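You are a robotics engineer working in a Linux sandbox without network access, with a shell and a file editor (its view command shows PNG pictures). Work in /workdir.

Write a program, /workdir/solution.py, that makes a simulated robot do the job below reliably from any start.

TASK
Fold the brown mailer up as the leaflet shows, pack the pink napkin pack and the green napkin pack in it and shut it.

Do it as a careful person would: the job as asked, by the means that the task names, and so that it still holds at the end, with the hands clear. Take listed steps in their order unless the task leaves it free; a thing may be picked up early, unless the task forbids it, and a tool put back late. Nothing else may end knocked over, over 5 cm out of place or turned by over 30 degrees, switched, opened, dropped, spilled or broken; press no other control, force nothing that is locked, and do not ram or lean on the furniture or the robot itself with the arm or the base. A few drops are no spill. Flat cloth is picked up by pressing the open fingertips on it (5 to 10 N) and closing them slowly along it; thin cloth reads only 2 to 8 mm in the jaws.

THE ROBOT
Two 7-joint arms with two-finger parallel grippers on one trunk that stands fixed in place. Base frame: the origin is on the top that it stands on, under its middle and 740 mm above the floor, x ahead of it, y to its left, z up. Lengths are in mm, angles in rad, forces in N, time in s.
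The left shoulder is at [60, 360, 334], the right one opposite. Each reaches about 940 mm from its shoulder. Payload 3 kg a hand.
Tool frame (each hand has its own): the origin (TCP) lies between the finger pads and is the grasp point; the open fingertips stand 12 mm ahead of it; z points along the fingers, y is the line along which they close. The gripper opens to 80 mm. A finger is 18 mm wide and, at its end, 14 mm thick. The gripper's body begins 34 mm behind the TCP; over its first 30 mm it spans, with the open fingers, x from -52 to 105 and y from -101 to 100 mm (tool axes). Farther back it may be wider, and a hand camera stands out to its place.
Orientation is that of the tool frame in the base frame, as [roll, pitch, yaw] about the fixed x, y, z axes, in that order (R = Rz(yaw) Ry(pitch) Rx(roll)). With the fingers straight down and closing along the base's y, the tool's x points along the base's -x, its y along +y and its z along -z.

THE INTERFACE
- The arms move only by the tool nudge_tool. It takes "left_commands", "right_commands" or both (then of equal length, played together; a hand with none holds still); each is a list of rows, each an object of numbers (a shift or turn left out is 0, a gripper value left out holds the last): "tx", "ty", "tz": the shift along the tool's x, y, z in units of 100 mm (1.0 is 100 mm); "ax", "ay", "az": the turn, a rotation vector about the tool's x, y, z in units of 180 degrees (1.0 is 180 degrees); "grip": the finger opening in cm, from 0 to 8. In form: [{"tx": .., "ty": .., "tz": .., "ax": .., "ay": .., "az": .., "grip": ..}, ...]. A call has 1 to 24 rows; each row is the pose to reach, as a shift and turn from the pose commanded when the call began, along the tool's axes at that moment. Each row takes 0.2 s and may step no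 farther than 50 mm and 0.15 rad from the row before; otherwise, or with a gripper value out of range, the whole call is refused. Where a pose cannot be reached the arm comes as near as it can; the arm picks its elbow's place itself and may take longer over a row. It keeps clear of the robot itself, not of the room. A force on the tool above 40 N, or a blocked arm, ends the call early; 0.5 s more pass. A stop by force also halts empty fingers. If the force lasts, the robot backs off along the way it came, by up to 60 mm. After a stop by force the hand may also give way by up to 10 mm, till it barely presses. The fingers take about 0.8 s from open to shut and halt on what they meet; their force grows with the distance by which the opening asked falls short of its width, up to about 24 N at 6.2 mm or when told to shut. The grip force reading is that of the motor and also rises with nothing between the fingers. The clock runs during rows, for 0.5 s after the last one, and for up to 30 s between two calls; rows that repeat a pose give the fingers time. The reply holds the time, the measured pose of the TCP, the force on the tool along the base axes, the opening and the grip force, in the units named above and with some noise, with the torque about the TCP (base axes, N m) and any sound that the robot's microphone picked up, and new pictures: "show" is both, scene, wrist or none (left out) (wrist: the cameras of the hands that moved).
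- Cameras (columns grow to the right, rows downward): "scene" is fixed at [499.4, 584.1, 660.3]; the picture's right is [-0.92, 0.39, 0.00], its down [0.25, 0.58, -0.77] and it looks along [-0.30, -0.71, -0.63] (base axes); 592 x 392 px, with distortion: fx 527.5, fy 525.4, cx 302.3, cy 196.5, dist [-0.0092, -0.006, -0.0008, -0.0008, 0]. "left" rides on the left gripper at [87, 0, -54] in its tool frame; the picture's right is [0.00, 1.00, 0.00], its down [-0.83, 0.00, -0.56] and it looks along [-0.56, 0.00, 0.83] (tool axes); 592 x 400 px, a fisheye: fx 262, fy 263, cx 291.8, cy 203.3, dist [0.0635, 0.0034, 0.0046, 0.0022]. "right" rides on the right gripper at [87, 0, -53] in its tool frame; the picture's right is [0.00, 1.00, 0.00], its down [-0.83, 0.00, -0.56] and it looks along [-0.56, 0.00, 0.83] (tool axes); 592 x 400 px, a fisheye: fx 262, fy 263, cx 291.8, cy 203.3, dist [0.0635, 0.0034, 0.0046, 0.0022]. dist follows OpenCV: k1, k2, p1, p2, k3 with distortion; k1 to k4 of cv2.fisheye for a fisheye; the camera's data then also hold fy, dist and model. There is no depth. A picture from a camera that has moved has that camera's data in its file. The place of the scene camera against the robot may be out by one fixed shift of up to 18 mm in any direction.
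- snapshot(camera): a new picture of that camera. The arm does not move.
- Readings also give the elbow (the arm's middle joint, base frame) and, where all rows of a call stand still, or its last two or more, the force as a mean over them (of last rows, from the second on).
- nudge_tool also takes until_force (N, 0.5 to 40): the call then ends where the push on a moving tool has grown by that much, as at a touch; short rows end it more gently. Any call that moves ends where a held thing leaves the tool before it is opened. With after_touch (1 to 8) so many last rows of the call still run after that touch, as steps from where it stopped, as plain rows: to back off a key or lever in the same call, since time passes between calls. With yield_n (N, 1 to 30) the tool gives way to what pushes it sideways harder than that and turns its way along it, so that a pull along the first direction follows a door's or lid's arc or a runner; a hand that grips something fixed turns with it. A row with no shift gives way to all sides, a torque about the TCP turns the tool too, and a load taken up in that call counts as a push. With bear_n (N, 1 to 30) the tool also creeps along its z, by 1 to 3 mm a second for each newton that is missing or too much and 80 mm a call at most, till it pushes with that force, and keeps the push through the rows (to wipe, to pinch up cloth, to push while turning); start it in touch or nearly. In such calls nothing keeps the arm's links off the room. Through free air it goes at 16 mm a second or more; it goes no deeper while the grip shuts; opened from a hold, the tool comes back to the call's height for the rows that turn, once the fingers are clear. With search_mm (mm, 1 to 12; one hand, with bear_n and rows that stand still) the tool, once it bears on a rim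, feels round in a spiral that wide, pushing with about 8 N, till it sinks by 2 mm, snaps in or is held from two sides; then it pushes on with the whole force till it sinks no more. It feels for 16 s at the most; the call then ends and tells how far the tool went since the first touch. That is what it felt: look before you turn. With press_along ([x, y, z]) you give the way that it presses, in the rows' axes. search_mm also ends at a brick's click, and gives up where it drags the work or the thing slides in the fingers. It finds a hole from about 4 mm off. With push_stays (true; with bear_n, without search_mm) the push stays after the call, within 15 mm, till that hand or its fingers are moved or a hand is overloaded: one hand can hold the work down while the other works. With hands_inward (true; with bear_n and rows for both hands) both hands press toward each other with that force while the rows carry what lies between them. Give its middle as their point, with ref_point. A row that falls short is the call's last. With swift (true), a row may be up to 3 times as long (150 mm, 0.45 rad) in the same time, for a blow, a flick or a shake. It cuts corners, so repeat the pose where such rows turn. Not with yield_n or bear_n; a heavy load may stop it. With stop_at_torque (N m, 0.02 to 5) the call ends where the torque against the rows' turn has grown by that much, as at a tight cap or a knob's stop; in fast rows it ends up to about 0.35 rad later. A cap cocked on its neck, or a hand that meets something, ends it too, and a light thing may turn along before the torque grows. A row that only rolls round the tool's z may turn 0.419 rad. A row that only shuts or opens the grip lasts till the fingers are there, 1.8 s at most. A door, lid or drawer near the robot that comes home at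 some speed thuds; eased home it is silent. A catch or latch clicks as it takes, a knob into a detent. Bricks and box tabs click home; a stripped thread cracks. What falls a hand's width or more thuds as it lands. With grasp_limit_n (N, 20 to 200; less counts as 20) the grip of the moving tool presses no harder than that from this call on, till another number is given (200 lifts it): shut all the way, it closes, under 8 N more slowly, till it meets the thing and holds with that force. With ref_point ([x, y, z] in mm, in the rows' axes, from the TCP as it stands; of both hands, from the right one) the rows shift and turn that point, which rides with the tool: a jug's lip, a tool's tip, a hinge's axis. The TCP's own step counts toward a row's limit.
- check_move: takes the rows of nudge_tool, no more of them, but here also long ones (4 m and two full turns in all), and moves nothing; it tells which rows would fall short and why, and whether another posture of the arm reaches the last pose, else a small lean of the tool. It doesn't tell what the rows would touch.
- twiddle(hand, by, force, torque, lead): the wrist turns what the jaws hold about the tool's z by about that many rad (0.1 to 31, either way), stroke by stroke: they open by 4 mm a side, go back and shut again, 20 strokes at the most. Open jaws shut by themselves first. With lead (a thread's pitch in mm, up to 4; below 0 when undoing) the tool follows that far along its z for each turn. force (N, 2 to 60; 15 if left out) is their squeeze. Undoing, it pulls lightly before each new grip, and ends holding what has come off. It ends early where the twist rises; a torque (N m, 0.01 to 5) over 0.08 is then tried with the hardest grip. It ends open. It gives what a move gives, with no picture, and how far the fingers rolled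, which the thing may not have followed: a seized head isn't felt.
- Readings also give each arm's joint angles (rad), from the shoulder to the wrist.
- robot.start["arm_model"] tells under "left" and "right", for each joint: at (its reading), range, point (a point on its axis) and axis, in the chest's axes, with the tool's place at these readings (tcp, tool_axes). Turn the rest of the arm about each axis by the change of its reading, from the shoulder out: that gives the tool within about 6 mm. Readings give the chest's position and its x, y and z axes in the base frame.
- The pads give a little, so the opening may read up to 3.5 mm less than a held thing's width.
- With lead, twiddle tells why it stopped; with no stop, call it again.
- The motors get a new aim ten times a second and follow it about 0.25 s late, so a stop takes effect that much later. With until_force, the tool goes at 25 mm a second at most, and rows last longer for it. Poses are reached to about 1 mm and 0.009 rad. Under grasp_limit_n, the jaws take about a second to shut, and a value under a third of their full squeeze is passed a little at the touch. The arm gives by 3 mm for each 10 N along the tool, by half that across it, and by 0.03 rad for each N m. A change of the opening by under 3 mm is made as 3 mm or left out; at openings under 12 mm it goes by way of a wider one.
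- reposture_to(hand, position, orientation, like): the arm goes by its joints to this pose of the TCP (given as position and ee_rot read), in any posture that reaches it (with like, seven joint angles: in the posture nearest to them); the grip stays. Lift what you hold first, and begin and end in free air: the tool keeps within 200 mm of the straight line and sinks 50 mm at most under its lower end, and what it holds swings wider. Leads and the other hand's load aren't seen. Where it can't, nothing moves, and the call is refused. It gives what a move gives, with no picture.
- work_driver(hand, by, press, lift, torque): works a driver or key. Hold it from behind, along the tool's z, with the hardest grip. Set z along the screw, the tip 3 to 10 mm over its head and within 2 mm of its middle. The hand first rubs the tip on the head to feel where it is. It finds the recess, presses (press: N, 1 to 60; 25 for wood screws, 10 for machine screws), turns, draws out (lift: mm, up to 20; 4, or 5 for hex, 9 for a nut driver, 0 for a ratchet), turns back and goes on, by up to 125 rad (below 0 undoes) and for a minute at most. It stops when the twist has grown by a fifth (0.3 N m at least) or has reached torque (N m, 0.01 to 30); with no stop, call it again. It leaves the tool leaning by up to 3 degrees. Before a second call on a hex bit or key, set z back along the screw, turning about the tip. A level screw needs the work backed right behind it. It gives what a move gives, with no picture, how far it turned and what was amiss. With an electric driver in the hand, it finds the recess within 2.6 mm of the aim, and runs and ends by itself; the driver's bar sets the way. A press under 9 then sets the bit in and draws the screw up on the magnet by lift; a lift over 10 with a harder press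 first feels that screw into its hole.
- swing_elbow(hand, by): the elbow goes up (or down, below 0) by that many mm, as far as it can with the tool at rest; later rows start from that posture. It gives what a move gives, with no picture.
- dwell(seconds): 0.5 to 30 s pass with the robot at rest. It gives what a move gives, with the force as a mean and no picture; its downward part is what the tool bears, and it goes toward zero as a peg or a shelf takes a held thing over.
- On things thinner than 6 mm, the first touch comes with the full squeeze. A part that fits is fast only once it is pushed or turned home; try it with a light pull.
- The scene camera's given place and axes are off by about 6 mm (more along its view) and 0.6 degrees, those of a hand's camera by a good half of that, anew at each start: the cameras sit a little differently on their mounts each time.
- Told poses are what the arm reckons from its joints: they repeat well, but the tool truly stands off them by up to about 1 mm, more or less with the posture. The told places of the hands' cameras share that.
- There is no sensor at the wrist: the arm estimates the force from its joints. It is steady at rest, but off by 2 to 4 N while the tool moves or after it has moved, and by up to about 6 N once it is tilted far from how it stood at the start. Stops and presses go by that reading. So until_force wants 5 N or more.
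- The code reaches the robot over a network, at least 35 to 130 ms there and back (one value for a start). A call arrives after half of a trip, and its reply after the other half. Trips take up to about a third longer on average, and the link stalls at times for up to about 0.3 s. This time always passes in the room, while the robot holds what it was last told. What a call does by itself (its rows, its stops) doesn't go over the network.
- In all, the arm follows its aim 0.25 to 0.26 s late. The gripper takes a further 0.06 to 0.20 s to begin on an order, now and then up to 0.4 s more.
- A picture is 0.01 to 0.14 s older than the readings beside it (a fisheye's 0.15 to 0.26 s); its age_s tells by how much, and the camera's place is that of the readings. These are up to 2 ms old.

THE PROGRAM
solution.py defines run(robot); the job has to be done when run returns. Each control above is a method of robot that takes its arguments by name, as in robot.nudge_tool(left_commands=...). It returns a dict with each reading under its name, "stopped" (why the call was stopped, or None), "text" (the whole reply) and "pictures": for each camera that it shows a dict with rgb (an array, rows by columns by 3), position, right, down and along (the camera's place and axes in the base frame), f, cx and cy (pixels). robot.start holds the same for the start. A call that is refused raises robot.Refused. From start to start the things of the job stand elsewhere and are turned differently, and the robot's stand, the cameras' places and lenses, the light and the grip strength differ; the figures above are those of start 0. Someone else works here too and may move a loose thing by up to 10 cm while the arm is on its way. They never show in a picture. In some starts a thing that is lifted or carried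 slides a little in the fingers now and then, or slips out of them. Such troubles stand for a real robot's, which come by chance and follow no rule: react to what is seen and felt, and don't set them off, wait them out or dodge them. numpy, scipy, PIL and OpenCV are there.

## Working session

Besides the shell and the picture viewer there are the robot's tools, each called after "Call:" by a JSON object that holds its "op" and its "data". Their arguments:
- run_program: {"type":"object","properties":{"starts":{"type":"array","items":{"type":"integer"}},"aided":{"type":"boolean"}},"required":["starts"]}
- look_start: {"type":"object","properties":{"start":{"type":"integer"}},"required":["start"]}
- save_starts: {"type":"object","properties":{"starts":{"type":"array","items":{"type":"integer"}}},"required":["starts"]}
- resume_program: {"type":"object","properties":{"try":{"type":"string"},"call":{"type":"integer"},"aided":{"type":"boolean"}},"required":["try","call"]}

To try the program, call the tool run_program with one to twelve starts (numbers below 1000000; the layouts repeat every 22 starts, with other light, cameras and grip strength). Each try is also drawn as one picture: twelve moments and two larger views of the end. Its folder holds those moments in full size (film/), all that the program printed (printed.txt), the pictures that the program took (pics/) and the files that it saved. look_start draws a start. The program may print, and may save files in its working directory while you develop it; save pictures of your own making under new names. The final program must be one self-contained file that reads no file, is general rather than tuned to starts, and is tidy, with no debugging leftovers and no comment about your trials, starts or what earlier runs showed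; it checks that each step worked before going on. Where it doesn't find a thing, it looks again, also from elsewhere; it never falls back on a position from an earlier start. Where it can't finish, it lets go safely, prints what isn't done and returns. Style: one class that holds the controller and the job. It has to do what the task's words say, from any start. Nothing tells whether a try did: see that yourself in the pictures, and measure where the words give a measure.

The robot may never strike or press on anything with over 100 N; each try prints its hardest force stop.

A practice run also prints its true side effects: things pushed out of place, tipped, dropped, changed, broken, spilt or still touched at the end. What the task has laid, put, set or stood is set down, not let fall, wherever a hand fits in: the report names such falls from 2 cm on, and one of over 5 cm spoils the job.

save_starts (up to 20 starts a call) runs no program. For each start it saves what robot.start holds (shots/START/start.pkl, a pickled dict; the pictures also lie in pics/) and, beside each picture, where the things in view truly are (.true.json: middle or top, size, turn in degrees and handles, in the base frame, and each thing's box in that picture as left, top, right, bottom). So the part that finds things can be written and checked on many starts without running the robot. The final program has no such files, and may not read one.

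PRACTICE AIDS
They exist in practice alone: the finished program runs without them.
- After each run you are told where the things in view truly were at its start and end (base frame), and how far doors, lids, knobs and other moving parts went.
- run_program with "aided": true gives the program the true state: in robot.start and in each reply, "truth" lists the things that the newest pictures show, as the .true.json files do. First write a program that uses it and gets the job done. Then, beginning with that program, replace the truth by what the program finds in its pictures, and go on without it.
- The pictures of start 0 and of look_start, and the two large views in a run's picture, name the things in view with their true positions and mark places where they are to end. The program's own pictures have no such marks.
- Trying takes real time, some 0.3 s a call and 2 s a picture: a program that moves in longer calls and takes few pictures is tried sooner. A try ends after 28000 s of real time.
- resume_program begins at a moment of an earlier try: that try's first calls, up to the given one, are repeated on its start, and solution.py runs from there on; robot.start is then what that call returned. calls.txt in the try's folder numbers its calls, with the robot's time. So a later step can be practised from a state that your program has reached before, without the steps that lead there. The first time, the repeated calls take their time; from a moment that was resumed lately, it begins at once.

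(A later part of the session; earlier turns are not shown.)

```bash
cd /workdir/dev; cat parts/3_move.py parts/5_strokes.py parts/6_job.py
```

```text
    # ---------------------------------------------------------------- moving

    def call(self, control, **arguments):
        reply = getattr(self.robot, control)(**arguments)
        self.reading.update(reply)
        return reply

    def measured(self, hand):
        turn = Rotation.from_euler("xyz", self.reading[f"{hand}_ee_rot"]).as_rotvec(degrees=True)
        return pose(self.reading[f"{hand}_position"], turn)

    def opening(self, hand):
        return self.reading[f"{hand}_gripper_width"]

    def wait(self, seconds):
        self.call("dwell", seconds=seconds)

    def move(self, hand, leg, step=40, turn=8, frame=None, **options):
        """Take the tool along a leg (of the mailer's frame, unless told), by such steps a row."""
        frame = lying(self.place) if frame is None else frame
        rows = [(self.aim[hand], None)]
        for aim, gap in leg:
            rows += [(part, gap) for part in between(rows[-1][0], frame @ aim, step, turn)]
        heard = ""
        for start in range(1, len(rows), 24):
            commands = [self.row(hand, *row) for row in rows[start:start + 24]]
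            reply = self.call("nudge_tool", **{f"{hand}_commands": commands}, **options)
            heard += str(reply.get("heard") or "")
            self.aim[hand] = rows[start:start + 24][-1][0]
            if reply["stopped"]:
                self.aim[hand] = self.measured(hand)
                raise Setback(f"the {hand} hand was stopped: {reply['stopped']}")
        return heard

    def row(self, hand, aim, gap):
        change = np.linalg.inv(self.aim[hand]) @ aim
        turn = Rotation.from_matrix(change[:3, :3]).as_rotvec() / np.pi
        row = dict(zip(("tx", "ty", "tz", "ax", "ay", "az"), map(float, [*change[:3, 3] / 100, *turn])))
        return row if gap is None else {**row, "grip": float(gap) / 10}

    def grip(self, hand, gap, **options):
        return self.move(hand, [(self.aim[hand], gap)], frame=EYE, **options)

    def rise(self, hand, height):
        self.move(hand, shifted([(self.aim[hand], None)], z=height), step=25, frame=EYE)

    def route(self, hand, goal):
        """Postures that lead from the present one to goal, clear of everything."""
        start = self.joints(hand)
        ends = self.as_right(hand, self.link_frames(np.array([start, goal]))[:, 8])
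        lifted = [self.follow(hand, joints, pose((out, 0, up)) @ end, 6)[0]
                  for joints, end in zip((start, goal), ends) for out, up in grid((0, 80), (80, 160))]
        aloft = np.array([tipped((x, -SIDES[hand] * y, 340), 0, (-1, 0))
                          for x, y in grid((330, 480), (0, 250, 500))])
        high = np.vstack([self.posture(hand, aloft, 0), self.home_posture()])
        rolled = [np.append(joints[:6], roll) for joints in high for roll in (start[6], goal[6])]
        nodes = np.array([start, goal, *lifted, *rolled])
        boxes = self.pack_boxes() + ([] if self.place is None else self.card_boxes(lying(self.place)))
        other = self.balls(OTHER[hand], self.joints(OTHER[hand]))
        share = np.linspace(0, 1, 17)[:, None]

        def least_gap(first, second):
            joints = first + share * (second - first)
            balls = self.balls(hand, joints)
            gaps = np.array([self.clearance(joints, balls), self.ball_gaps(balls, other).min((-1, -2)),
                             self.box_gap(balls[:, OUTER], BALL_RADIUS[OUTER], boxes),
                             self.table_gap(balls, HAND) - 10])
            return gaps

        allowed = np.minimum(least_gap(start, goal)[:, [0, -1]].min(1) - 2, AMPLE)[:, None]
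        ways = [[0, *via, 1] for count in range(3) for via in itertools.permutations(range(2, len(nodes)), count)]
        ways.sort(key=lambda way: (np.abs(np.diff(nodes[way], axis=0)).max(1) + 0.8).sum())
        slack = {}
        for way in ways:
            for pair in zip(way, way[1:]):
                if pair not in slack:
                    slack[pair] = (least_gap(*nodes[list(pair)]) - allowed).min()
                if slack[pair] < 0:
                    break
            else:
                return nodes[way[1:]]
        raise Setback(f"the {hand} arm finds no free way")

    def take_posture(self, hand, joints, like=None):
        aim = self.as_right(hand, self.link_frames(joints)[8])
        reply = self.call("reposture_to", hand=hand, position=aim[:3, 3].tolist(),
                          orientation=Rotation.from_matrix(aim[:3, :3]).as_euler("xyz").tolist(),
                          like=(joints if like is None else like).tolist())
        self.aim[hand] = self.measured(hand) if reply["stopped"] else aim
        if reply["stopped"]:
            raise Setback(f"the {hand} arm was stopped: {reply['stopped']}")

    def travel(self, hand, goal):
        """Go through free air to a posture."""
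        if np.abs(goal - self.joints(hand)).max() < 0.03:
            return
        for joints in self.route(hand, goal):
            self.take_posture(hand, joints)
        error = self.joints(hand) - goal
        if np.abs(error).max() > 0.06:
            self.take_posture(hand, goal, goal - error)

    def rest(self, *hands):
        for hand in hands:
            self.travel(hand, self.home_posture())

    # ---------------------------------------------------------------- strokes

    @staticmethod
    def drag_stroke(start, way, camera):
        """Draw the flat blank along by two fingertips that lean the way they go."""
        down = [(tipped((*start, 4), 20 * camera, camera * unit(way)), 60)]
        end = shifted(down, *way)
        return [shifted(down, z=90), shifted(down, z=8), down, end, shifted(end, z=90)]

    @staticmethod
    def front_stroke(x, camera):
        """Take the front wall where it juts over the table's edge, and fold it over."""
        def at_wall(angle, lean, gap, radius=33):
            """The outer finger's tip lies on the wall's outside."""
            cos, sin = cos_sin(angle)
            point = (x, -59 - radius * cos - 1.5 * sin, 1.5 + radius * sin - 1.5 * cos)
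            return jaws(point, lean, (0, 1), camera, -max(gap, 3) / 2), gap

        under = [(jaws((x, -95, -19), -60, (0, 1), camera, -20), 40)]
        lift = shifted(under, z=35)
        seize = [(pose((0, y, 0)) @ at_wall(30, -60, gap)[0], gap) for y, gap in ((-7, 30), (-7, 18), (-5, 12), (-2, 6), (0, 0))]
        swing = [at_wall(angle, angle - 90, 0) for angle in range(37, 118, 8)]
        back = swing[-2:4:-1]
        loose = [(back[-1][0], 40)]
        return [shifted(under, y=-40, z=70), shifted(under, y=-36, z=8) + shifted(under, y=-14) + under, lift, seize,
                swing, back, loose, shifted(loose, y=-15, z=65)]

    @staticmethod
    def wall_hold(x, lean, camera=-1):
        """Take the front wall from above."""
        hold = [(tipped((x, -59, 25), lean, (camera, 0)), 0)]
        return [shifted(hold, y=-8, z=60, gap=56), shifted(hold, y=-8, gap=56), shifted(hold, gap=20) + hold]

    def back_hold(self, wall_x, base_x):
        """Tip the blank sideways by its front wall; then hold its base down."""
        above, down, hold = self.wall_hold(wall_x, 0)
        tilt = [(about((-100, 0, -2), (0, -11, 0)) @ hold[-1][0], 0)]
        base = [(tipped((base_x, -8, -2.5), 0, (0, -1)), 80)]
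        return [above, down, hold, tilt, hold[-1:], down + above + shifted(base, z=95) + shifted(base, z=13), base]

    @staticmethod
    def back_stroke(x, camera):
        """Get under the tuck, and swing it, the lid and the back wall up and over."""
        def at_edge(angle, lean, gap, radius=224):
            """The tuck's edge lies on the outer pad."""
            cos, sin = cos_sin(angle)
            edge = jaws((x, 59 + radius * cos, 1.5 + radius * sin), lean, (0, 1), camera, gap / 2)
            return edge @ pose((0, 0, 17)), gap

        under = [at_edge(5.5, 35, 70, 225)]
        lift = [at_edge(angle, 35, gap) for angle, gap in ((12, 70), (20, 70), (28, 60), (36, 45), (44, 30), (52, 16))]
        seize = [at_edge(52, 35, 0)]
        upright = [at_edge(angle, 87 - angle, 0) for angle in (60, 68, 76, 84, 90)]
        over = [at_edge(angle, (90 - angle) * 0.85, 0, 223) for angle in range(97, 147, 7)]
        back = over[-2::-1] + [at_edge(84, 5, 0)]
        return [shifted(under, y=30, z=60), shifted(under, y=30) + under, lift, seize + upright, over, back,
                shifted(back, gap=50), shifted(back, z=55, gap=50)]

    def side_hold(self, x, lean):
        """Hold the front wall down at its far end, and tip the near side flap up."""
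        above, down, hold = self.wall_hold(x, lean)
        return [above, down, hold, [(about((-100, 0, 0), (0, -6.5, 0)) @ hold[-1][0], 0)], shifted(hold, z=-5)]

    @staticmethod
    def front_ear_stroke():
        def behind(angle):
            cos, sin = cos_sin(angle)
            off = 1.5 + 14 * abs(sin) + 8.75 * abs(cos)
            return tipped((94.8 + 36 * cos + off * sin, -59 + 36 * sin - off * cos, 32), 0, (0, -1)), 0

        start, back = [behind(-22)], [behind(angle) for angle in (130, 110, 90, 62)]
        return [shifted(start, z=55), start, [behind(angle) for angle in range(0, 151, 15)], back + shifted(back, z=55)]

    @staticmethod
    def swing_stroke(hinge, height, gap):
        """Fold a flap at the side of the lid or the back wall forward, turning the hand with it."""
        def behind(angle, radius=39):
            cos, sin = cos_sin(angle)
            turned_cos, turned_sin = cos_sin(np.clip(angle, 0, 90))
            out, back = np.array([turned_cos, -turned_sin, 0]), np.array([turned_sin, turned_cos, 0])
            touch = np.array([hinge + radius * cos + 1.5 * sin, 62 - radius * sin + 1.5 * cos, height])
            corner = 8 * np.clip((angle - 90) / 15, 0, 1)
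            return tipped(touch + (14 + gap / 2) * back + corner * out, np.interp(angle, (60, 90), (27, 17)), out[:2]), gap

        start, back = [behind(-25)], [behind(angle) for angle in (125, 105, 85, 62)]
        return [shifted(start, x=25, z=45), start, [behind(angle) for angle in range(0, 151, 15)],
                back + shifted(back, x=20, y=-20, z=50)]

    @staticmethod
    def roll_stroke(y=-8):
        """Raise the side flap, fold it over the ears and pinch its tabs into their slots."""
        def finger(x, z, lean, gap=0):
            """The outer corner of the leading finger."""
            return jaws((x, y, z), lean, (1, 0), 1, -14 - gap / 2), gap

        def flap(angle, lean):
            cos, sin = cos_sin(angle)
            radius = max(116 - angle / 5, 106)
            return finger(98.2 + radius * cos, 1.3 + radius * sin, lean)

        def over(angle, radius, lean, gap):
            cos, sin = cos_sin(angle)
            return finger(95 + radius * cos + 1.5 * sin, 63 + radius * sin - 1.5 * cos, lean, gap)

        def pinch(gap, lean, ask):
            return jaws((99.9 + 18 * max(0, -cos_sin(lean)[1]), y, 24), lean, (1, 0), 1, gap / 2), ask

        under = [finger(214, 16, 28)]
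        lift = [flap(angle, lean) for angle, lean in ((10, 29), (16, 30), (22, 30), (30, 30), (40, 30), (50, 28),
                                                      (60, 24), (70, 18), (80, 12), (90, 6))]
        fold = [over(*step) for step in ((105, 42, 0, 0), (120, 42, 0, 0), (135, 42, 0, 0), (150, 48, 0, 20),
                                         (165, 48, 0, 45), (178, 48, 0, 70))]
        down = [(jaws((x, y, z), 0, (1, 0), 1), gap) for x, z, gap in ((92, 45, 70), (92, 32, 70), (94.7, 26, 50))]
        squeeze = [pinch(*step) for step in ((30, -8, 30), (23, -8, 23), (20, 0, 17), (16, 5, 12), (12, 8, 6),
                                             (10, 4, 0), (9.5, 0, 0))]
        loose = shifted(squeeze, gap=50)
        return [shifted(under, x=25, z=60), shifted(under, x=25) + under, lift, fold, down, squeeze, loose,
                shifted(loose, z=70)]

    # ---------------------------------------------------------------- placing the mailer

    def stations(self, tasks):
        """Places and tasks, best first: roomy for the arms, and near to where the mailer lies."""
        places = np.vstack([self.place, grid(range(160, 520, 35), range(-400, 401, 50), range(-180, 180, 15))])
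        way = np.hypot(*(places - self.place)[:, :2].T) + np.abs(wrap(places[:, 2] - self.place[2]))
        cost = way / 100 + 5 * (way > 0)
        found = []
        for task in tasks:
            bound = np.minimum(self.room(places) + 10, AMPLE)
            bound[0] = AMPLE
            hand, strokes, holds = task
            for arm, ways in [(OTHER[hand], holds)] * bool(holds) + [(hand, ways) for ways in strokes]:
                live = bound > 0
                ends = [[[way[index][-1] for index in (0, len(way) // 2)]] for way in ways]
                firsts = [self.sweep(arm, lying(places[live])[:, None] @ end[0][0][0], lying(places[live])[:, None])[0]
                          for end in ends]
                bound[live] = np.minimum(bound[live], np.max(firsts, (0, 2)))
            order = np.argsort(cost - bound)
            order = order[bound[order] > 0]
            for start in range(0, len(order), 48):
                chunk = order[start:start + 48]
                if len(found) > 2 and bound[chunk[0]] - cost[chunk[0]] < found[2][0] + 2:
                    break
                value = np.minimum(self.plan(lying(places[chunk]), task)[0], bound[chunk])
                found += [(gap - cost[index], places[index], task) for gap, index in zip(value, chunk) if gap > 0]
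                found.sort(key=lambda entry: -entry[0])
        return [entry[1:] for entry in found]

    def haul_plan(self, goal):
        """The best way to slide the mailer to goal by its front wall."""
        share = np.linspace(0, 1, 17)[:, None]
        routes = []
        turn = wrap(goal[2] - self.place[2])
        for swing in {turn, turn - 360 * np.sign(turn) * (abs(turn) > 110)}:
            straight = self.place + share * np.append(goal[:2] - self.place[:2], swing)
            routes += [straight + np.sin(np.pi * share) ** 0.7 * (*bow, 0)
                       for bow in grid((0, -50, 50, 110, 170), (0, -90, 90, -180, 180))]
        routes = np.array(routes)
        room = self.room(routes)
        room = (room - np.minimum(room[:, [0, -1]].min(1, keepdims=True) - 15, 0)).min(1) + 5
        length = np.linalg.norm(np.diff(routes, axis=1), axis=-1).sum(1)
        keep = np.argsort(length / 60 - np.minimum(room, AMPLE))[:16]
        frames, best = lying(routes[keep]), (-999,)
        for hand, x, camera in itertools.product(HANDS, (-55, 55), (-1, 1)):
            stroke = self.wall_hold(x, 0, camera)
            above, hold = stroke[0][0][0], stroke[-1][-1][0]
            paths = np.concatenate([frames[:, :1] @ above, frames @ hold, frames[:, -1:] @ above], 1)
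            least, first, swept = self.sweep(hand, paths, frames[:, [0, *range(len(share)), -1]])
            least = np.minimum(least, self.apart(swept, self.balls(OTHER[hand], self.home_posture())).min(-1))
            gap = np.minimum(np.minimum(least, room[keep, None]), AMPLE)
            score = gap - length[keep, None] / 60 - np.abs(SWIVELS)
            route, swivel = np.unravel_index(score.argmax(), score.shape)
            if gap[route, swivel] > 0 and score[route, swivel] > best[0]:
                best = (score[route, swivel], hand, stroke, first[route, swivel], routes[keep[route]])
        return best[1:]

    def check_wall(self, hand):
        self.grip(hand, 0)
        if not 0.6 < self.opening(hand) < 12:
            raise Setback("the card is not between the fingers")

    def take_wall(self, hand, stroke, joints):
        above, down, hold = stroke[:3]
        self.travel(hand, joints)
        self.move(hand, above + down, step=25)
        self.move(hand, hold, step=2)
        self.check_wall(hand)

    def leave_wall(self, hand, stroke):
        self.move(hand, shifted(stroke[2], gap=56), step=10)
        self.move(hand, stroke[0], step=25)

    def haul(self, hand, stroke, joints, route):
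        self.rest(OTHER[hand])
        self.take_wall(hand, stroke, joints)
        self.move(hand, [(frame @ stroke[2][-1][0], 0) for frame in lying(route)], step=16, turn=4.5, frame=EYE)
        self.place = route[-1]
        self.leave_wall(hand, stroke)

    def prepare(self, tasks):
        """Bring the mailer to where one of the tasks can be done; give its hand and choices."""
        for _ in range(3):
            for place, task in self.stations(tasks)[:8]:
                if np.array_equal(place, self.place):
                    return task[0], self.plan(lying(place)[None], task)[1]
                haul = self.haul_plan(place)
                if haul:
                    self.haul(*haul)
                    self.find_mailer()
                    gap, choices = self.plan(lying(self.place)[None], task)
                    if gap[0] > 0:
                        return task[0], choices
                    break
        raise Setback("there is no place where the arms can do the next step")

    # ---------------------------------------------------------------- folding

    def alone(self, ways, frame=None):
        """The hand, the way and the first posture that suit one hand's stroke best."""
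        frame = lying(self.place) if frame is None else frame
        plans = [(*self.plan(frame[None], (hand, [ways], [])), hand) for hand in HANDS]
        gap, choices, hand = max(plans, key=lambda plan: plan[0][0])
        if gap[0] < 0:
            raise Setback("no arm reaches the place")
        self.rest(OTHER[hand])
        self.travel(hand, choices[1][1])
        return hand, choices[1][0]

    def jut(self, x):
        """How far the front wall juts over the table's edge at x."""
        return -self.on_table(carry(lying(self.place), np.array([(x - 9, -117.5, 0), (x + 9, -117.5, 0)]))).max()

    def drag(self, shift):
        """Slide the flat blank by about this shift; the fingertips slip half of their way."""
        length = np.linalg.norm(shift)
        way = lying(self.place)[:2, :2].T @ unit(shift) * min(2 * length, length + 50, 150)
        starts = [start for start in grid((0, -50, 50), (30, -20)) if np.abs(start + 0.6 * way).max() < 105]
        hand, (above, near, down, end, away) = self.alone(
            [self.drag_stroke(start, way, camera) for start in starts for camera in (-1, 1)])
        self.move(hand, above + near, step=25)
        self.move(hand, down, step=1.5)
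        eased = (self.measured(hand) - self.aim[hand])[2, 3] - 1.5
        try:
            self.move(hand, shifted(down, z=eased) + shifted(end, z=eased), step=5)
        except Setback:
            pass
        self.rise(hand, 90)

    def raise_front(self):
        for _ in range(8):
            x = max((-70, 70), key=self.jut)
            if self.jut(x) > 28:
                break
            edge = self.table[np.argmin(self.table[:, 2] - self.table[:, :2] @ self.place[:2])]
            self.drag(edge[:2] * (38 - self.jut(x)))
            self.find_mailer()
        else:
            raise Setback("the blank does not slide to the table's edge")
        hand, (above, under, lift, seize, swing, back, loose, away) = self.alone([
            self.front_stroke(x, camera) for x in (-35, 35, -70, 70) for camera in (1, -1)
            if min(self.jut(x), self.jut(x + 90 * camera) + 30) > 28])
        self.move(hand, above + under, step=12)
        self.move(hand, lift, step=8)
        self.move(hand, seize, step=2)
        self.check_wall(hand)
        self.move(hand, swing, turn=4)
        self.wait(4)
        self.move(hand, back)
        self.move(hand, loose)
        self.move(hand, away, step=15)
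        self.angles["front wall"] = 69

    def raise_back(self):
        tasks = [(hand, [[mirrored(self.back_stroke(x, camera), side) for x in (45,) for camera in (1, -1)]],
                  [mirrored(self.back_hold(-50, x), side) for x in (-45, -100)])
                 for hand in HANDS for side in (SIDES[hand],)]
        hand, ((hold, hold_joints), (stroke, joints)) = self.prepare(tasks)
        holder = OTHER[hand]
        above, under, lift, upright, over, back, loose, away = stroke
        tilt, lower, change, base = hold[3:]
        self.rest(hand)
        self.take_wall(holder, hold, hold_joints)
        self.travel(hand, joints)
        self.move(holder, tilt, step=3, turn=2)
        self.move(hand, above + under, step=12)
        self.move(holder, lower, step=3, turn=2)
        self.grip(holder, 56)
        self.move(holder, change, step=25)
        self.move(holder, base, step=2)
        self.move(hand, lift, step=12)
        self.move(hand, upright[:1] * 4, step=3)
        self.move(hand, upright, step=12)
        self.angles["back wall"] = 83
        self.move(holder, shifted(base, z=18) + shifted(base, y=-10, z=115), step=20)
        self.rest(holder)
        self.move(hand, over, step=12)
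        self.wait(4)
        self.move(hand, back, step=20)
        self.move(hand, loose)
        self.move(hand, away, step=20)

    def side_task(self, side, strokes):
        sign = SIDES[side]
        return (side, [[mirrored(way, sign) for way in ways] for ways in strokes],
                [mirrored(self.side_hold(-70, lean), sign) for lean in (0, 22)])

    def fold_flap(self, hand, stroke, joints):
        above, start, fold, away = stroke
        self.travel(hand, joints)
        self.move(hand, above + start, step=15)
        self.move(hand, fold, step=8, turn=6)
        self.wait(4)
        self.move(hand, away, step=15)

    def fold_side(self, sides):
        strokes = [[self.front_ear_stroke()], [self.swing_stroke(94.8, 22, gap) for gap in (80, 30)], [self.roll_stroke()]]
        hand, ((hold, hold_joints), front, back, (roll, joints)) = self.prepare(
            [self.side_task(side, strokes) for side in sides])
        holder = OTHER[hand]
        self.rest(hand)
        self.take_wall(holder, hold, hold_joints)
        self.move(holder, hold[4], step=2)
        self.fold_flap(hand, *front)
        self.angles[f"{hand} front ear"] = 88
        self.fold_flap(hand, *back)
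        self.angles[f"{hand} back ear"] = 88
        above, under, lift, fold, down, squeeze, loose, away = roll
        self.travel(hand, joints)
        self.move(holder, hold[3], step=3, turn=2)
        self.move(hand, above + under, step=12)
        self.move(holder, hold[4], step=3, turn=2)
        self.move(hand, lift, step=9)
        self.move(hand, fold, step=5)
        self.move(hand, down, step=4)
        heard = ""
        for aim in squeeze:
            heard += self.move(hand, [aim] * 3, step=1.2, turn=2)
        print(heard)
        self.move(hand, loose)
        self.move(hand, away, step=20)
        self.angles.update({f"{hand} {name}": 90 for name in ("outer wall", "wall top", "inner wall")})
        self.leave_wall(holder, hold)
        return hand
```

```bash
cd /workdir/dev; cat dbg.py x3.py x1.py rd.py; cat mock.py
```

```text
import re, pickle, glob, time, copy, sys
np.set_printoptions(precision=1, suppress=True, linewidth=200)
TNAME={n:'brown mailer '+n.replace('tuck','tuck flap').replace('wing','lid wing') for n in PANELS if n!='base'}
EDGES=[415,392,405,298,448,390,392,408,298,335,340,398,298,392,350,402,298,438,455,650,650,358]
LAY=[(261,-123),(234,10),(218,119),(165,172),(282,36),(220,10),(270,-132),(247,45),(116,182),(161,62),(187,-137),(277,-81),(151,169),(255,24),(145,-165),(204,-94),(119,187),(320,0),(273,-32),(14,196),(57,-189),(153,-26)]
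def short(n): return ''.join(w[0] for w in n.split())+('d' if n=='lid' else '')
class Dev(MailerJob):
    VERB=1; AIDED=True
    def __init__(s,robot):
        super().__init__(robot); s.mock=type(robot).__name__=='Mock'; s.truth={}; s.log=[]; s.note(robot.start); s.n=0
        if s.mock:
            for h in HANDS: T=np.eye(4); T[:3,3],T[:3,:3]=robot.cmd[h]; s.aim[h]=T
            if getattr(robot,'state',None): s.__dict__.update(robot.state)
        elif robot.start['time_s']>0:
            for f in sorted(glob.glob('/workdir/runs/*/state.pkl'))[::-1]:
                old=pickle.load(open(f,'rb')); k=[i for i,r in enumerate(old) if r['key']==(robot.start['time_s'],list(robot.start['left_position']),list(robot.start['right_position']))]
                if k: s.log=old[:k[-1]+1]; s.__dict__.update(copy.deepcopy(old[k[-1]]['state'])); print('state from',f); break
    def state(s): return copy.deepcopy({k:v for k,v in s.__dict__.items() if k not in('robot','reading','log','mock')})
    def mark(s,tag=None):
        if tag: print('== %s: call %d t%.0f cpu%.0f'%(tag,s.n,s.reading['time_s'],time.process_time()))
        if s.mock:
            if tag: s.robot.dump('/workdir/dev/ck/%s.pkl'%tag,s.state())
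            return
        s.log.append(dict(key=(s.reading['time_s'],list(s.reading['left_position']),list(s.reading['right_position'])),state=s.state(),reading={k:v for k,v in s.reading.items() if k not in('pictures','arm_model','text')}))
        if tag: s.flush()
    def flush(s):
        if not s.mock: pickle.dump(s.log,open('state.pkl','wb'))
    def note(s,r):
        for t in r.get('truth') or []: s.truth[t['name']]=t
    def call(s,control,**a):
        r=super().call(control,**a); s.note(r); s.n+=1
        for l in (r.get('text') or '').split('\n'):
            if l and not re.match(r'(left|right)(_| joints allow)|chest|time_s|stops so far|taken|heard|stopped in row|truth|picture',l): print('   TEXT',l[:260])
        return r
    def true_place(s): m=s.truth['brown mailer']; return np.array([*m['centre'][:2],m['yaw']],float)
    def true_angles(s): return {n:s.truth[t]['now'] for n,t in TNAME.items() if t in s.truth}
    def rep(s,tag,h=None):
        if 'brown mailer' not in s.truth or s.place is None: return
        M=lying(s.place); p=s.true_place(); A=s.true_angles(); d=M[:2,:2].T@(p-s.place)[:2]; ch={n:v for n,v in A.items() if abs(v-getattr(s,'shown',{}).get(n,0))>1.4}; s.shown={**getattr(s,'shown',{}),**ch}
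        o='%d %s M%+.0f%+.0f%+.0f'%(s.n,tag,*d,wrap(p[2]-s.place[2]))+(' tilt%d'%s.truth['brown mailer']['tilt'] if s.truth['brown mailer']['tilt'] else '')+' '+' '.join('%s=%.0f'%(short(n),v) for n,v in ch.items())
        if h: o+=' |%s F%.0f,%.0f,%.0f w%.1f'%(h[0],*(M[:3,:3].T@s.reading[h+'_contact_force']),s.opening(h)); e=distance(s.aim[h],s.measured(h)); o+=' e%.0f'%e[0] if e[0]>1.5 else ''
        if s.mock and s.VERB>1: o+=' '+str(s.robot.touched()).replace("'",'')
        print(o)
    def move(s,hand,leg,*a,**k):
        f=sys._getframe(1); tag=[n for n,v in f.f_locals.items() if v is leg]; tag=tag[0] if tag else f.f_code.co_name
        try: r=super().move(hand,leg,*a,**k)
        finally:
            s.mark()
            if s.VERB: s.rep(tag,hand)
        if r: print('   heard',r)
        return r
    def wait(s,t): super().wait(t); s.mark()
    def take_posture(s,hand,joints,like=None):
        super().take_posture(hand,joints,like); s.mark(); e=np.abs(s.joints(hand)-joints).max()
        if e>.06 and s.VERB>1: print('   posture',hand,'off %.2f'%e,like is not None)
    def haul(s,hand,stroke,joints,route): print('haul',hand,route[0],route[8],route[-1]); super().haul(hand,stroke,joints,route)
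    def prepare(s,tasks):
        h,c=super().prepare(tasks); print('prepared',h,s.place,'swivels',[round(float(x[1][2]),1) for x in c if x[0]],'gap %.0f'%max(s.plan(lying(s.place)[None],t)[0][0] for t in tasks)); return h,c
    def snap(s,c='scene'):
        if s.mock: s.robot.frames.append(s.robot.render())
        else: s.call('snapshot',camera=c); s.mark()
class Aided(Dev):
    def survey(s):
        s.place=s.true_place(); s.lay=int(np.argmin(np.linalg.norm(np.array(LAY)-s.place[:2],axis=1))); e=EDGES[s.lay]
        s.table=np.array([(1,0,e),(-1,0,760-e),(0,1,650),(0,-1,650)],float)
        s.furniture=[{19:(EYE,(370,-122,0),(563,298,265)),20:(EYE,(370,-521,0),(563,-101,265))}.get(s.lay,(EYE,(-330,-300,0),(-130,300,265)))]
        for c in COLOURS:
            t=s.truth.get(c+' napkin pack')
            if t: s.packs[c]=np.array([*t['centre'][:2],t['yaw']],float)
    def find_mailer(s):
        if not s.mock: s.snap()
        s.place=s.true_place(); s.angles.update(s.true_angles()); s.mark()
def run(robot):
    j=Aided(robot); j.VERB=2
    try:
        j.survey()
        if j.mock:
            x=max((-70,70),key=j.jut); j.place[0]+=36-j.jut(x); j.packs={'green':np.array([j.table[0,2]-90,560,0]),'pink':np.array([j.table[0,2]-90,-560,0])}
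            j.note(robot.put(j.place,{'front wall':69},j.packs)); j.find_mailer()
        else: j.raise_front(); j.find_mailer(); j.mark('F')
        j.raise_back(); j.find_mailer(); j.mark('B')
        side=j.fold_side(HANDS); j.find_mailer(); j.mark('S1')
        j.fold_side([OTHER[side]]); j.find_mailer(); j.mark('S2')
    finally: j.flush()
def run(robot):
    j=Aided(robot); j.VERB=2
    try:
        j.survey(); j.raise_front(); j.find_mailer(); j.mark('F')
    finally: j.flush()
import pickle,sys,numpy as np
ns={}; exec(open('/workdir/dev/parts/1_head.py').read(),ns); globals().update(ns)
np.set_printoptions(precision=1,suppress=True,linewidth=200)
L=pickle.load(open(sys.argv[1]+'/state.pkl','rb')); h=sys.argv[2]
for r in L:
    s=r['state']; d=r['reading']
    if not int(sys.argv[3])<=s['n']<=int(sys.argv[4]): continue
    M=np.linalg.inv(lying(s['place'])); T=M@pose(d[h+'_position'],Rotation.from_euler('xyz',d[h+'_ee_rot']).as_rotvec(degrees=True)); A=M@s['aim'][h]; w=d[h+'_gripper_width']
    print(s['n'],'z',np.degrees(T[:2,2]),'cmd',np.degrees(A[:2,2]),'pads',carry(T,np.array([[0,w/2,12],[0,-w/2,12]])).ravel(),'w',w,'g',d[h+'_grip_force'],'F',M[:3,:3]@d[h+'_contact_force'],'T',M[:3,:3]@d[h+'_wrist_torque'])
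"""Own stand-in for the robot: floating compliant hands + card physics, kinematic arms for clearances."""
import numpy as np, mujoco, pickle, json, cv2, copy
from scipy.spatial.transform import Rotation as Rot
from scipy.spatial import ConvexHull
import kin
from kin import fk, ik, logR, box, cyl
def mir(P): return [(-x,y) for x,y in P]
def sym(P): return P+mir(P)[::-1]
def rect(x0,x1,y0,y1): return [(x0,y0),(x1,y0),(x1,y1),(x0,y1)]
EAR=[(94.8,61.5),(145,61.5),(148,64.5),(148,98),(124,112),(94.8,114)]
WING=[(86,121),(98,125),(113,136),(126,152),(134.5,168),(134.5,206),(86,224)]
def panels():
    P={'base':(None,None,None,rect(-98.2,98.2,-59,59)),
     'front wall':('base',(0,-59),(-1,0),rect(-94.8,94.8,-117.5,-59)),
     'back wall':('base',(0,59),(1,0),rect(-94.8,94.8,59,117.7)),
     'lid':('back wall',(0,117.7),(1,0),rect(-86,86,117.7,232.3)),
     'tuck flap':('lid',(0,232.3),(1,0),sym([(80.5,232.3),(80.5,264),(75,278),(61,284)]))}
    for s,n in ((1,'right'),(-1,'left')):
        f=lambda Q:[(s*x,y) for x,y in Q]
        P[n+' front ear']=('front wall',(s*94.8,-88),(0,-s),f([(x,-y) for x,y in EAR]))
        P[n+' back ear']=('back wall',(s*94.8,88),(0,-s),f(EAR))
        P[n+' outer wall']=('base',(s*98.2,0),(0,-s),f(rect(98.2,157.3,-59.3,59.3)))
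        P[n+' wall top']=(n+' outer wall',(s*157.3,0),(0,-s),f(rect(157.3,164.2,-55,55)))
        P[n+' inner wall']=(n+' wall top',(s*164.2,0),(0,-s),f([(164.2,-55),(219.5,-52.5),(219.5,52.5),(164.2,55)]))
        P[n+' lid wing']=('lid',(s*86,175),(0,-s),f(WING))
    return P
PAN=panels()
PAR=dict(k=0.0062,yld=13.,fr=0.0,dens=10.,mu_t=.5,mu_c=.5,mu_f=.8,soft=1,tau=2.)   # k: Nm/rad per mm of crease
def fm(a): return ' '.join('%.6g'%x for x in np.ravel(a))
def build(par):
    meshes=[]
    def mesh(P):
        meshes.append('<mesh name="m%d" vertex="%s"/>'%(len(meshes),fm(np.array(P)/1000))); return 'm%d'%(len(meshes)-1)
    def body(n,org):
        pa,pv,ax,poly=PAN[n]; o=np.array([*(pv or (0,0)),1.5]); poly=np.array(poly,float)
        s='<body name="%s" pos="%s">'%(n,fm((o-org)/1000))
        if pa:
            L=np.ptp(poly@np.array(ax,float))
            s+='<joint name="%s" axis="%g %g 0" stiffness="%g" damping="%g" armature="3e-5" frictionloss="%g" solimpfriction="0.99 0.999 0.001" solreffriction="0.004 1"/>'%(n,*ax,par['k']*L,par['k']*L*.06,par['fr']*L)
        else: s+='<freejoint name="base"/>'
        V=np.array([[x,y,z] for x,y in poly for z in (0,3)])-o
        if len(poly)==4 and len(set(poly[:,0]))==2 and len(set(poly[:,1]))==2:
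            g='type="box" pos="%s" size="%s"'%(fm(V.mean(0)/1000),fm(np.ptp(V,axis=0)/2000))
        else: g='type="mesh" mesh="%s"'%mesh(V)
        s+='<geom name="%s" %s density="%g" friction="%g" contype="1" conaffinity="7"/>'%(n,g,par['dens']/.003,par['mu_c'])
        B=lambda x0,x1,y0,y1:'<geom name="%s %g %g" type="box" pos="%s" size="%s" density="%g" friction="%g" contype="1" conaffinity="7"/>'%(n,x0,y0,fm((np.array([x0+x1,y0+y1,3])/2-o)/1000),fm(np.abs([x1-x0,y1-y0,3])/2000),par['dens']/.003,par['mu_c'])
        if n=='base':
            s=s.replace('size="0.0982','size="0.0895')
            for k in (1,-1): s+=B(k*94,k*98.2,-59,59)+''.join(B(k*89.5,k*94,*y) for y in ((-59,-43),(-18.5,18.5),(43,59)))
        if 'inner' in n:
            k=np.sign(pv[0]); s+=B(k*219.5,k*224.2,20,41)+B(k*219.5,k*224.2,-41,-20)
        return s+''.join(body(c,o) for c in PAN if PAN[c][0]==n)+'</body>'
    W=body('base',np.zeros(3)); A='';E=''
    for n in ('pink','green'):
        W+='<body name="%s"><freejoint name="%s"/><geom name="%s" type="box" size=".0525 .026 .008" mass=".6" friction=".5" contype="1" conaffinity="7"/></body>'%(n,n,n)
    for h in ('left','right'):
        W+='<body name="%s_aim" mocap="true"><site name="%s_aim"/></body>'%(h,h)
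        W+='<body name="%s_hand" gravcomp="1"><freejoint name="%s"/><inertial pos="0 0 0" mass="3" diaginertia=".03 .03 .03"/><site name="%s"/>'%(h,h,h)
        for i,P in enumerate(kin.HAND): W+='<geom name="%s_%s" type="mesh" mesh="%s" contype="2" conaffinity="4" friction=".5"/>'%(h,['palm','block','cam','stalk'][i],mesh(P))
        for k in (1,-1):
            W+='<body name="%s_f%d" gravcomp="1"><inertial pos="0 0 0" mass=".1" diaginertia="1e-5 1e-5 1e-5"/><joint name="%s_f%d" type="slide" axis="0 %d 0" range="0 .04" damping="150" solreflimit=".004 1" solimplimit=".99 .999 .001"/>'%(h,k,h,k,k)
            W+='<geom name="%s_f%d" type="box" pos="0 %g .002" size=".0087 .007 .010" contype="2" conaffinity="4" friction="%g" priority="1"/>'%(h,k,.007*k,par['mu_f'])
            W+='<geom name="%s_f%d_" type="mesh" mesh="%s" contype="2" conaffinity="4" friction=".5" priority="1"/></body>'%(h,k,mesh(np.vstack([kin.FINGER[:8],box((-8.7,8.7),(.5,14),(-8,-6))])*[1,k,1]))
            A+='<position name="%s_f%d" joint="%s_f%d" kp="7800" forcerange="-24 24"/>'%(h,k,h,k)
        W+='</body>'; E+='<joint joint1="%s_f1" joint2="%s_f-1" solref=".004 1" solimp=".99 .999 .001"/>'%(h,h)
        for i,(k,b) in enumerate([(6700,280),(6700,280),(3300,200),(33,2),(33,2),(33,2)]):
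            A+='<position site="%s" refsite="%s_aim" gear="%s" kp="%g" kv="%g"/>'%(h,h,fm(np.eye(6)[i]),k,b)
        for i in kin.LINK:
            W+='<body name="%s_l%d" mocap="true">'%(h,i)+''.join('<geom name="%s_l%d_%d" type="mesh" mesh="%s" contype="0" conaffinity="0"/>'%(h,i,j,mesh(P*([1,-1,1] if h=='left' else 1))) for j,P in enumerate(kin.LINK[i]))+'</body>'
    for i,P in enumerate([cyl([0,0,0],[0,0,1],46,3,75),box((-100,55),(-30,30),(80,105)),cyl([0,0,0],[0,0,1],20,75,900)]):
        W+='<geom name="post%d" type="mesh" mesh="%s" contype="0" conaffinity="0"/>'%(i,mesh(P))
    W+='<body name="table" mocap="true"><geom name="table" type="box" size=".38 .7 .015" friction="%g" contype="4" conaffinity="3"/></body>'%par['mu_t']
    return '''<mujoco><compiler angle="radian"/><option gravity="0 0 -.49" timestep=".002" noslip_iterations="3" integrator="implicitfast" cone="elliptic" impratio="10"><flag multiccd="enable"/></option>
    <default><geom solref=".01 1" solimp=".98 .999 .0005"/></default><asset>%s</asset><worldbody>%s</worldbody><equality>%s</equality><actuator>%s</actuator></mujoco>'''%(''.join(meshes),W,E,A)
def quat(R): return Rot.from_matrix(R).as_quat(scalar_first=True)
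EDGE=dict(zip(range(22),[415,392,405,298,448,390,392,408,298,335,340,398,298,392,350,402,298,438,455,650,650,358]))
class Refused(Exception): pass
class Mock:
    Refused=Refused
    def __init__(s,start,par=None,pose=None,edge=None,warn=12):
        s.par={**PAR,**(par or {})}; s.m=m=mujoco.MjModel.from_xml_string(build(s.par)); s.d=d=mujoco.MjData(m); s.warn=warn
        a=m.joint('base').dofadr[0]; m.dof_damping[a:a+6]=[2,2,2,.02,.02,.02]; mujoco.mj_setConst(m,d)
        st=pickle.load(open(f'/workdir/shots/{start}/start.pkl','rb'))
        T={t['name']:t for k in (start%22,start%22+22) for t in json.load(open(f'/workdir/shots/{k}/pics/000_scene.true.json'))['things']}
        for n,k in (('base','brown mailer'),('pink','pink napkin pack'),('green','green napkin pack')):
            c,y=list(T[k]['centre']),T[k]['yaw']
            if n=='base':
                c[2]=1.5
                if pose is not None: c[:2],y=pose[:2],pose[2]
            d.joint(n).qpos=[*np.array(c)/1000,*quat(Rot.from_euler('z',y,degrees=True).as_matrix())]
        d.mocap_pos[m.body('table').mocapid[0]]=[((edge or EDGE[start%22])-380)/1000,0,-.015]
        s.q={};s.cmd={};s.grip={}
        for h in ('left','right'):
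            s.q[h]=np.array(st[h+'_joint angles']); F=fk(h,s.q[h])[8]; s.cmd[h]=(F[:3,3],F[:3,:3]); s.grip[h]=80
            d.joint(h).qpos=[*F[:3,3]/1000,*quat(F[:3,:3])]; s.aim(h,*s.cmd[h])
            for k in (1,-1): d.joint(f'{h}_f{k}').qpos=.04; d.actuator(f'{h}_f{k}').ctrl=.04
            s.links(h)
        s.names=[n for n in PAN if n!='base']; s.adr=np.array([m.joint(n).qposadr[0] for n in s.names]); s.vadr=np.array([m.joint(n).dofadr[0] for n in s.names])
        s.rest=np.zeros(len(s.names))
        gid=lambda p:[i for i in range(m.ngeom) if m.geom(i).name.startswith(p)]
        arm={h:[i for i in gid(h+'_') ] for h in ('left','right')}; nm=lambda i:m.geom(i).name
        s.pairs=[(a,b) for a in arm['left'] for b in arm['right'] if not('_l0' in nm(a) and '_l0' in nm(b))]
        card=[m.geom(n).id for n in PAN]
        for h in arm:
            for a in arm[h]:
                n=nm(a)[len(h):]
                if n[:3] in('_l0','_l1','_l2'): continue
                s.pairs+=[(a,b) for b in gid('post')]
                if n[:2]!='_f': s.pairs.append((a,m.geom('table').id))
                if n[:3] not in ('_l3','_l4'): s.pairs+=[(a,b) for b in gid(h+'_l0')+gid(h+'_l1')+gid(h+'_l2')]
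                if n[:2]=='_l': s.pairs+=[(a,b) for b in card]
        s.pairs=np.array(s.pairs)
        s.bore={}; s.locked=set(); s.frames=[]; s.log={}; s.touch={}; s.low={}; s.ncall=0; s.faces={}
        mujoco.mj_forward(m,d); s.start={**s.reply(None),'pictures':st['pictures'],'arm_model':st['arm_model']}
    def load(s,run,t):
        import glob
        st={};T={}
        for r in pickle.load(open(glob.glob(f'/workdir/runs/{run}*')[0]+'/log.pkl','rb')):
            if r.get('time_s',0)<=t+.01: st.update(r); T.update({x['name']:x for x in r.get('truth',[])})
        d=s.d
        for n,k in (('base','brown mailer'),('pink','pink napkin pack'),('green','green napkin pack')):
            if k in T: d.joint(n).qpos=[*np.array(T[k]['centre'][:2])/1000,.0015 if n=='base' else T[k]['centre'][2]/1000,*quat(Rot.from_euler('z',T[k]['yaw'],degrees=True).as_matrix())]
        for i,n in enumerate(s.names): d.qpos[s.adr[i]]=s.rest[i]=np.radians(T.get('brown mailer '+n,{}).get('now',0))
        for h in s.q:
            s.q[h]=np.array(st[h+'_joint angles']); p=np.array(st[h+'_position']); R=Rot.from_euler('xyz',st[h+'_ee_rot']).as_matrix(); s.cmd[h]=(p,R); s.grip[h]=g=st[h+'_gripper_width']
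            d.joint(h).qpos=[*p/1000,*quat(R)]; s.aim(h,p,R); s.links(h)
            for k in (1,-1): d.joint(f'{h}_f{k}').qpos=g/2000; d.actuator(f'{h}_f{k}').ctrl=g/2000
        for h,c in st.get('cmd',{}).items(): s.cmd[h]=c; s.aim(h,*c)
        s.plastic(); mujoco.mj_forward(s.m,d); s.start={**s.start,**s.reply(None)}
    def put(s,place=None,angles={},packs={}):
        d=s.d
        for n,pl,z in [('base',place,1.5)]+[(c,v,8) for c,v in packs.items()]:
            if pl is not None: d.joint(n).qpos=[pl[0]/1000,pl[1]/1000,z/1000,*quat(Rot.from_euler('z',pl[2],degrees=True).as_matrix())]
        for n,a in angles.items():
            i=s.names.index(n.replace('tuck','tuck flap').replace('wing','lid wing')); d.qpos[s.adr[i]]=s.rest[i]=np.radians(a)
        s.plastic(); mujoco.mj_forward(s.m,d); return s.reply(None)
    def aim(s,h,p,R):
        i=s.m.body(h+'_aim').mocapid[0]; s.d.mocap_pos[i]=p/1000; mujoco.mju_mat2Quat(s.d.mocap_quat[i],np.ascontiguousarray(R).ravel())
    def links(s,h):
        for i,F in enumerate(fk(h,s.q[h])[:8]):
            k=s.m.body(f'{h}_l{i}').mocapid[0]; s.d.mocap_pos[k]=F[:3,3]/1000; mujoco.mju_mat2Quat(s.d.mocap_quat[k],np.ascontiguousarray(F[:3,:3]).ravel())
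    def force(s,h):
        b=s.d.body(h+'_hand'); i=s.m.body(h+'_aim').mocapid[0]; R=b.xmat.reshape(3,3); v=s.d.joint(h).qvel[:3]
        return R@(np.array([6700,6700,3300])*(R.T@(b.xpos-s.d.mocap_pos[i]))+np.array([280,280,200])*(R.T@v))
    def plastic(s):
        q=s.d.qpos[s.adr]; y=np.radians(s.par['yld']); w=np.maximum(y,.405*np.abs(q))
        s.rest+=(np.clip(s.rest,q-w,q+w)-s.rest)*.01/s.par['tau']
        e=s.rest-q
        if s.par['soft']: e=e*y/np.maximum(y,np.abs(s.rest)*.68)
        s.m.qpos_spring[s.adr]=q+np.clip(e,-y,y)
    def clear(s):
        m,d=s.m,s.d; a,b=s.pairs.T
        near=np.linalg.norm(d.geom_xpos[a]-d.geom_xpos[b],axis=1)-m.geom_rbound[a]-m.geom_rbound[b]<s.warn/1000
        for i,j in s.pairs[near]:
            x=mujoco.mj_geomDistance(m,d,i,j,s.warn/1000+.001,None)*1000
            if x<s.warn and x!=0:
                k=m.geom(i).name+'|'+m.geom(j).name
                if k.endswith('table') and x>s.warn/3: continue
                s.log[k]=min(s.log.get(k,99),round(x))
        f=np.zeros(6)
        for i,c in enumerate(d.contact[:d.ncon]):
            n=[m.geom(c.geom1).name,m.geom(c.geom2).name]
            if any('_' in x for x in n):
                mujoco.mj_contactForce(m,d,i,f); k='|'.join(sorted(x.replace('_f-1','_f').replace('_f1','_f') for x in n)); s.touch[k]=max(s.touch.get(k,0),round(f[0],1))
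    def dump(s,f,state=None): pickle.dump(dict(state=state,bore=s.bore,qpos=s.d.qpos.copy(),ctrl=s.d.ctrl.copy(),mp=s.d.mocap_pos.copy(),mq=s.d.mocap_quat.copy(),rest=s.rest.copy(),q=dict(s.q),cmd=dict(s.cmd),grip=dict(s.grip)),open(f,'wb'))
    def restore(s,f):
        o=pickle.load(open(f,'rb')); d=s.d; d.qpos[:]=o['qpos']; d.qvel[:]=0; d.ctrl[:]=o['ctrl']; d.mocap_pos[:]=o['mp']; d.mocap_quat[:]=o['mq']; s.rest=o['rest']; s.q=o['q']; s.cmd=o['cmd']; s.grip=o['grip']; s.state=o['state']; s.bore=o['bore']
        s.plastic(); mujoco.mj_forward(s.m,d); s.start={**s.start,**s.reply(None)}
    def advance(s,A,B,T=.2,until=None,f0=None):
        n=max(1,int(round(T/.01))); W={h:logR(A[h][1].T@B[h][1]) for h in B}
        for k in range(1,n+1):
            for h in B: s.aim(h,A[h][0]+(B[h][0]-A[h][0])*k/n,A[h][1]@cv2.Rodrigues(W[h]*k/n)[0])
            mujoco.mj_step(s.m,s.d,5); s.plastic()
            for h in B:
                F=s.force(h)
                if np.linalg.norm(F)>40 or (until and np.linalg.norm(F-f0[h])>until): return 'stopped (%s hand): force %.0f N'%(h,np.linalg.norm(F))
    def solve(s,h,p,R):
        s.q[h],e,r=ik(h,s.q[h],p,R); s.links(h)
        if e>1 or r>.01: s.log[h+' short']=max(s.log.get(h+' short',0),round(e+r*200))
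        mg=np.minimum(s.q[h]-kin.LO,kin.HI-s.q[h]); j=mg.argmin()
        if mg[j]<.02: s.log[f'{h} q{j+1}']=round(s.q[h][j],2)
    def nudge_tool(s,left_commands=None,right_commands=None,show=None,until_force=None,bear_n=None,**kw):
        C={h:c for h,c in (('left',left_commands),('right',right_commands)) if c}; base={**s.cmd,**{h:v for h,v in s.bore.items() if h in C}}; [s.bore.pop(h,0) for h in C]; stop=None; f0={h:s.force(h) for h in C}
        creep=0
        n=len(next(iter(C.values()))); assert n<=24
        for i in range(n):
            B={};T=.2
            for h,c in C.items():
                r=c[i]; p,R=base[h]; B[h]=(p+R@np.array([r.get(k,0) for k in ('tx','ty','tz')])*100,R@cv2.Rodrigues(np.array([r.get(k,0) for k in ('ax','ay','az')],float)*np.pi)[0])
                dd=np.linalg.norm(B[h][0]+creep*B[h][1][:,2]-s.cmd[h][0]); w=logR(s.cmd[h][1].T@B[h][1])
                if dd>50.01 or (np.linalg.norm(w)>.1501 and (np.linalg.norm(w[:2])>1e-3 or abs(w[2])>.419)): raise Refused('row too long')
                if until_force: T=max(T,dd/25)
                if 'grip' in r:
                    if abs(r['grip']*10-s.grip[h])>1 and dd<.01 and np.linalg.norm(w)<1e-4: T=.9
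                    s.grip[h]=r['grip']*10
                    for k in (1,-1): s.d.actuator(f'{h}_f{k}').ctrl=s.grip[h]/2000-(.003 if s.grip[h]==0 else 0)
                if bear_n:
                    z=B[h][1][:,2]; creep+=np.clip((bear_n+s.force(h)@z)*.2,-3,3); B[h]=(B[h][0]+z*creep,B[h][1])
                s.solve(h,*B[h])
            stop=s.advance(s.cmd,B,T,until_force,f0); s.clear()
            if stop:
                for h in C: b=s.d.body(h+'_hand'); s.cmd[h]=(b.xpos*1000,b.xmat.reshape(3,3).copy()); s.aim(h,*s.cmd[h])
                break
            s.cmd.update(B)
        s.idle(.5)
        if bear_n: b=s.d.body(h+'_hand'); s.bore[h]=(b.xpos*1000,b.xmat.reshape(3,3).copy())
        return s.reply(stop,show)
    def idle(s,T):
        for k in range(int(T/.01)): mujoco.mj_step(s.m,s.d,5); s.plastic()
    def dwell(s,seconds): s.idle(min(seconds,8)); return s.reply(None)
    def snapshot(s,camera): return s.reply(None)
    def reposture_to(s,hand,position,orientation,like=None):
        h=hand; p=np.array(position,float); R=Rot.from_euler('xyz',orientation).as_matrix(); q0=s.q[h]; q1,e,r=ik(h,q0 if like is None else like,p,R,200)
        s.bore.pop(h,0)
        if e>1: raise Refused('no posture')
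        n=int(np.abs(q1-q0).max()/.12)+1
        for k in range(1,n+1):
            s.q[h]=q0+(q1-q0)*k/n; F=fk(h,s.q[h])[8]; B={h:(F[:3,3],F[:3,:3])}; s.links(h); s.advance(s.cmd,B); s.clear(); s.cmd.update(B)
        s.idle(.5); return s.reply(None)
    def reply(s,stop,show=None):
        d=s.d; r=dict(stopped=stop,text='',time_s=round(d.time,1),pictures={}); s.ncall+=1
        for h in s.q:
            b=d.body(h+'_hand'); r[h+'_position']=list(b.xpos*1000); r[h+'_ee_rot']=list(Rot.from_matrix(b.xmat.reshape(3,3)).as_euler('xyz'))
            r[h+'_contact_force']=list(np.round(s.force(h),1)); r[h+'_gripper_width']=round(d.joint(h+'_f1').qpos[0]*2000,1); r[h+'_joint angles']=[round(float(x),3) for x in s.q[h]]
            r[h+'_grip_force']=round(-d.actuator(h+'_f1').force[0],1); r[h+'_elbow']=list(fk(h,s.q[h])[4][:3,3])
        T=[]
        for n,k in (('base','brown mailer'),('pink','pink napkin pack'),('green','green napkin pack')):
            R=d.body(n).xmat.reshape(3,3); T.append(dict(name=k,centre=list(np.round(d.body(n).xpos*1000,1)),yaw=round(np.degrees(np.arctan2(R[1,0],R[0,0])),1),tilt=round(np.degrees(np.arccos(min(1,R[2,2]))))))
        r['truth']=T+[dict(name='brown mailer '+n,now=round(np.degrees(d.qpos[a]),1)) for n,a in zip(s.names,s.adr)]
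        if s.log: print('      !!',{k:float(v) for k,v in s.log.items()}); s.log={}
        if show: s.frames.append(s.render())
        return r
    def touched(s):
        t={k:float(v) for k,v in s.touch.items() if v>0}; s.touch={}; return t
    def render(s,views=((200,35),(-90,89.9)),size=440,span=620,arms=True):
        m,d=s.m,s.d; c=d.body('base').xpos*1000+[0,0,60]; R=d.body('base').xmat.reshape(3,3); yaw=np.arctan2(R[1,0],R[0,0]); out=[]
        for az,el in views:
            a,e=np.radians(az)+yaw,np.radians(el); w=np.array([np.cos(a)*np.cos(e),np.sin(a)*np.cos(e),np.sin(e)]); u=np.array([-np.sin(a),np.cos(a),0]); v=np.cross(u,w); B=np.array([u,v,w])
            im=np.full((size,size,3),235,np.uint8); zb=np.full((size,size),-1e9); wire=[]; Y,X=np.mgrid[:size,:size]
                n=m.geom(g).name
                if g not in s.faces:
                    V=box(*[(-x,x) for x in m.geom_size[g]]) if m.geom_type[g]==6 else m.mesh_vert[m.mesh_vertadr[m.geom_dataid[g]]:][:m.mesh_vertnum[m.geom_dataid[g]]].astype(float)
                    H=ConvexHull(V); s.faces[g]=(V*1000,H.simplices,H.equations[:,:3])
                V,S,N=s.faces[g]; G=d.geom_xmat[g].reshape(3,3); P=(V@G.T+d.geom_xpos[g]*1000-c)@B.T*size/span+[size/2,size/2,0]; N=N@G.T@B.T
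                if '_l' in n or n.startswith('post'):
                    if arms: wire.append((cv2.convexHull(P[:,:2].astype(np.int32)),(200,0,0) if 'left_' in n else (0,0,200) if 'right_' in n else (0,0,0)))
                    continue
                col=np.array((190,150,120) if n=='table' else (255,200,200) if 'left_' in n else (200,200,255) if 'right_' in n else (180,120,255) if n=='pink' else (80,200,80) if n=='green' else (60,120,200) if 'ear' in n or 'wing' in n else (120,200,230) if 'inner' in n or 'tuck' in n else (90,160,210))
                for t,nn in zip(S,N):
                    if nn[2]<1e-3: continue
                    T=P[t]; x0,y0=np.clip(T[:,:2].min(0).astype(int),0,size); x1,y1=np.clip(T[:,:2].max(0).astype(int)+2,0,size)
                    if x1<=x0 or y1<=y0: continue
                    k=np.zeros((y1-y0,x1-x0),np.uint8); cv2.fillConvexPoly(k,np.round((T[:,:2]-[x0,y0])*16).astype(np.int32),1,shift=4)
                    z=np.clip(T[0,2]-(nn[0]*(X[y0:y1,x0:x1]-T[0,0])+nn[1]*(Y[y0:y1,x0:x1]-T[0,1]))/nn[2],T[:,2].min(),T[:,2].max()); k=(k>0)&(z>zb[y0:y1,x0:x1])
                    zb[y0:y1,x0:x1][k]=z[k]; im[y0:y1,x0:x1][k]=col*(.55+.45*abs(nn@[.4,-.5,.77]))
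            for hh,col in wire: cv2.polylines(im,[hh],True,col,1)
            cv2.putText(im,'%d t%.0f'%(s.ncall,d.time),(4,14),0,.5,(0,0,0),1); out.append(im)
        return np.hstack(out)
    def film(s,f='/workdir/v/s.png',n=2):
        F=list(s.frames)
        if not F: return
        while len(F)%n: F.append(F[0]*0)
        cv2.imwrite(f,np.vstack([np.hstack(F[i:i+n]) for i in range(0,len(F),n)]))
if __name__=='__main__':
    import sys,time
    t=time.time(); r=Mock(int(sys.argv[1])); ns={}
    if len(sys.argv)>2: r.restore('/workdir/dev/ck/%s.pkl'%sys.argv[2])
    exec(compile(open('/workdir/solution.py').read(),'/workdir/solution.py','exec'),ns)
    try: ns['run'](r)
    finally: r.frames.append(r.render()); r.film()
    print('real',time.time()-t)
```

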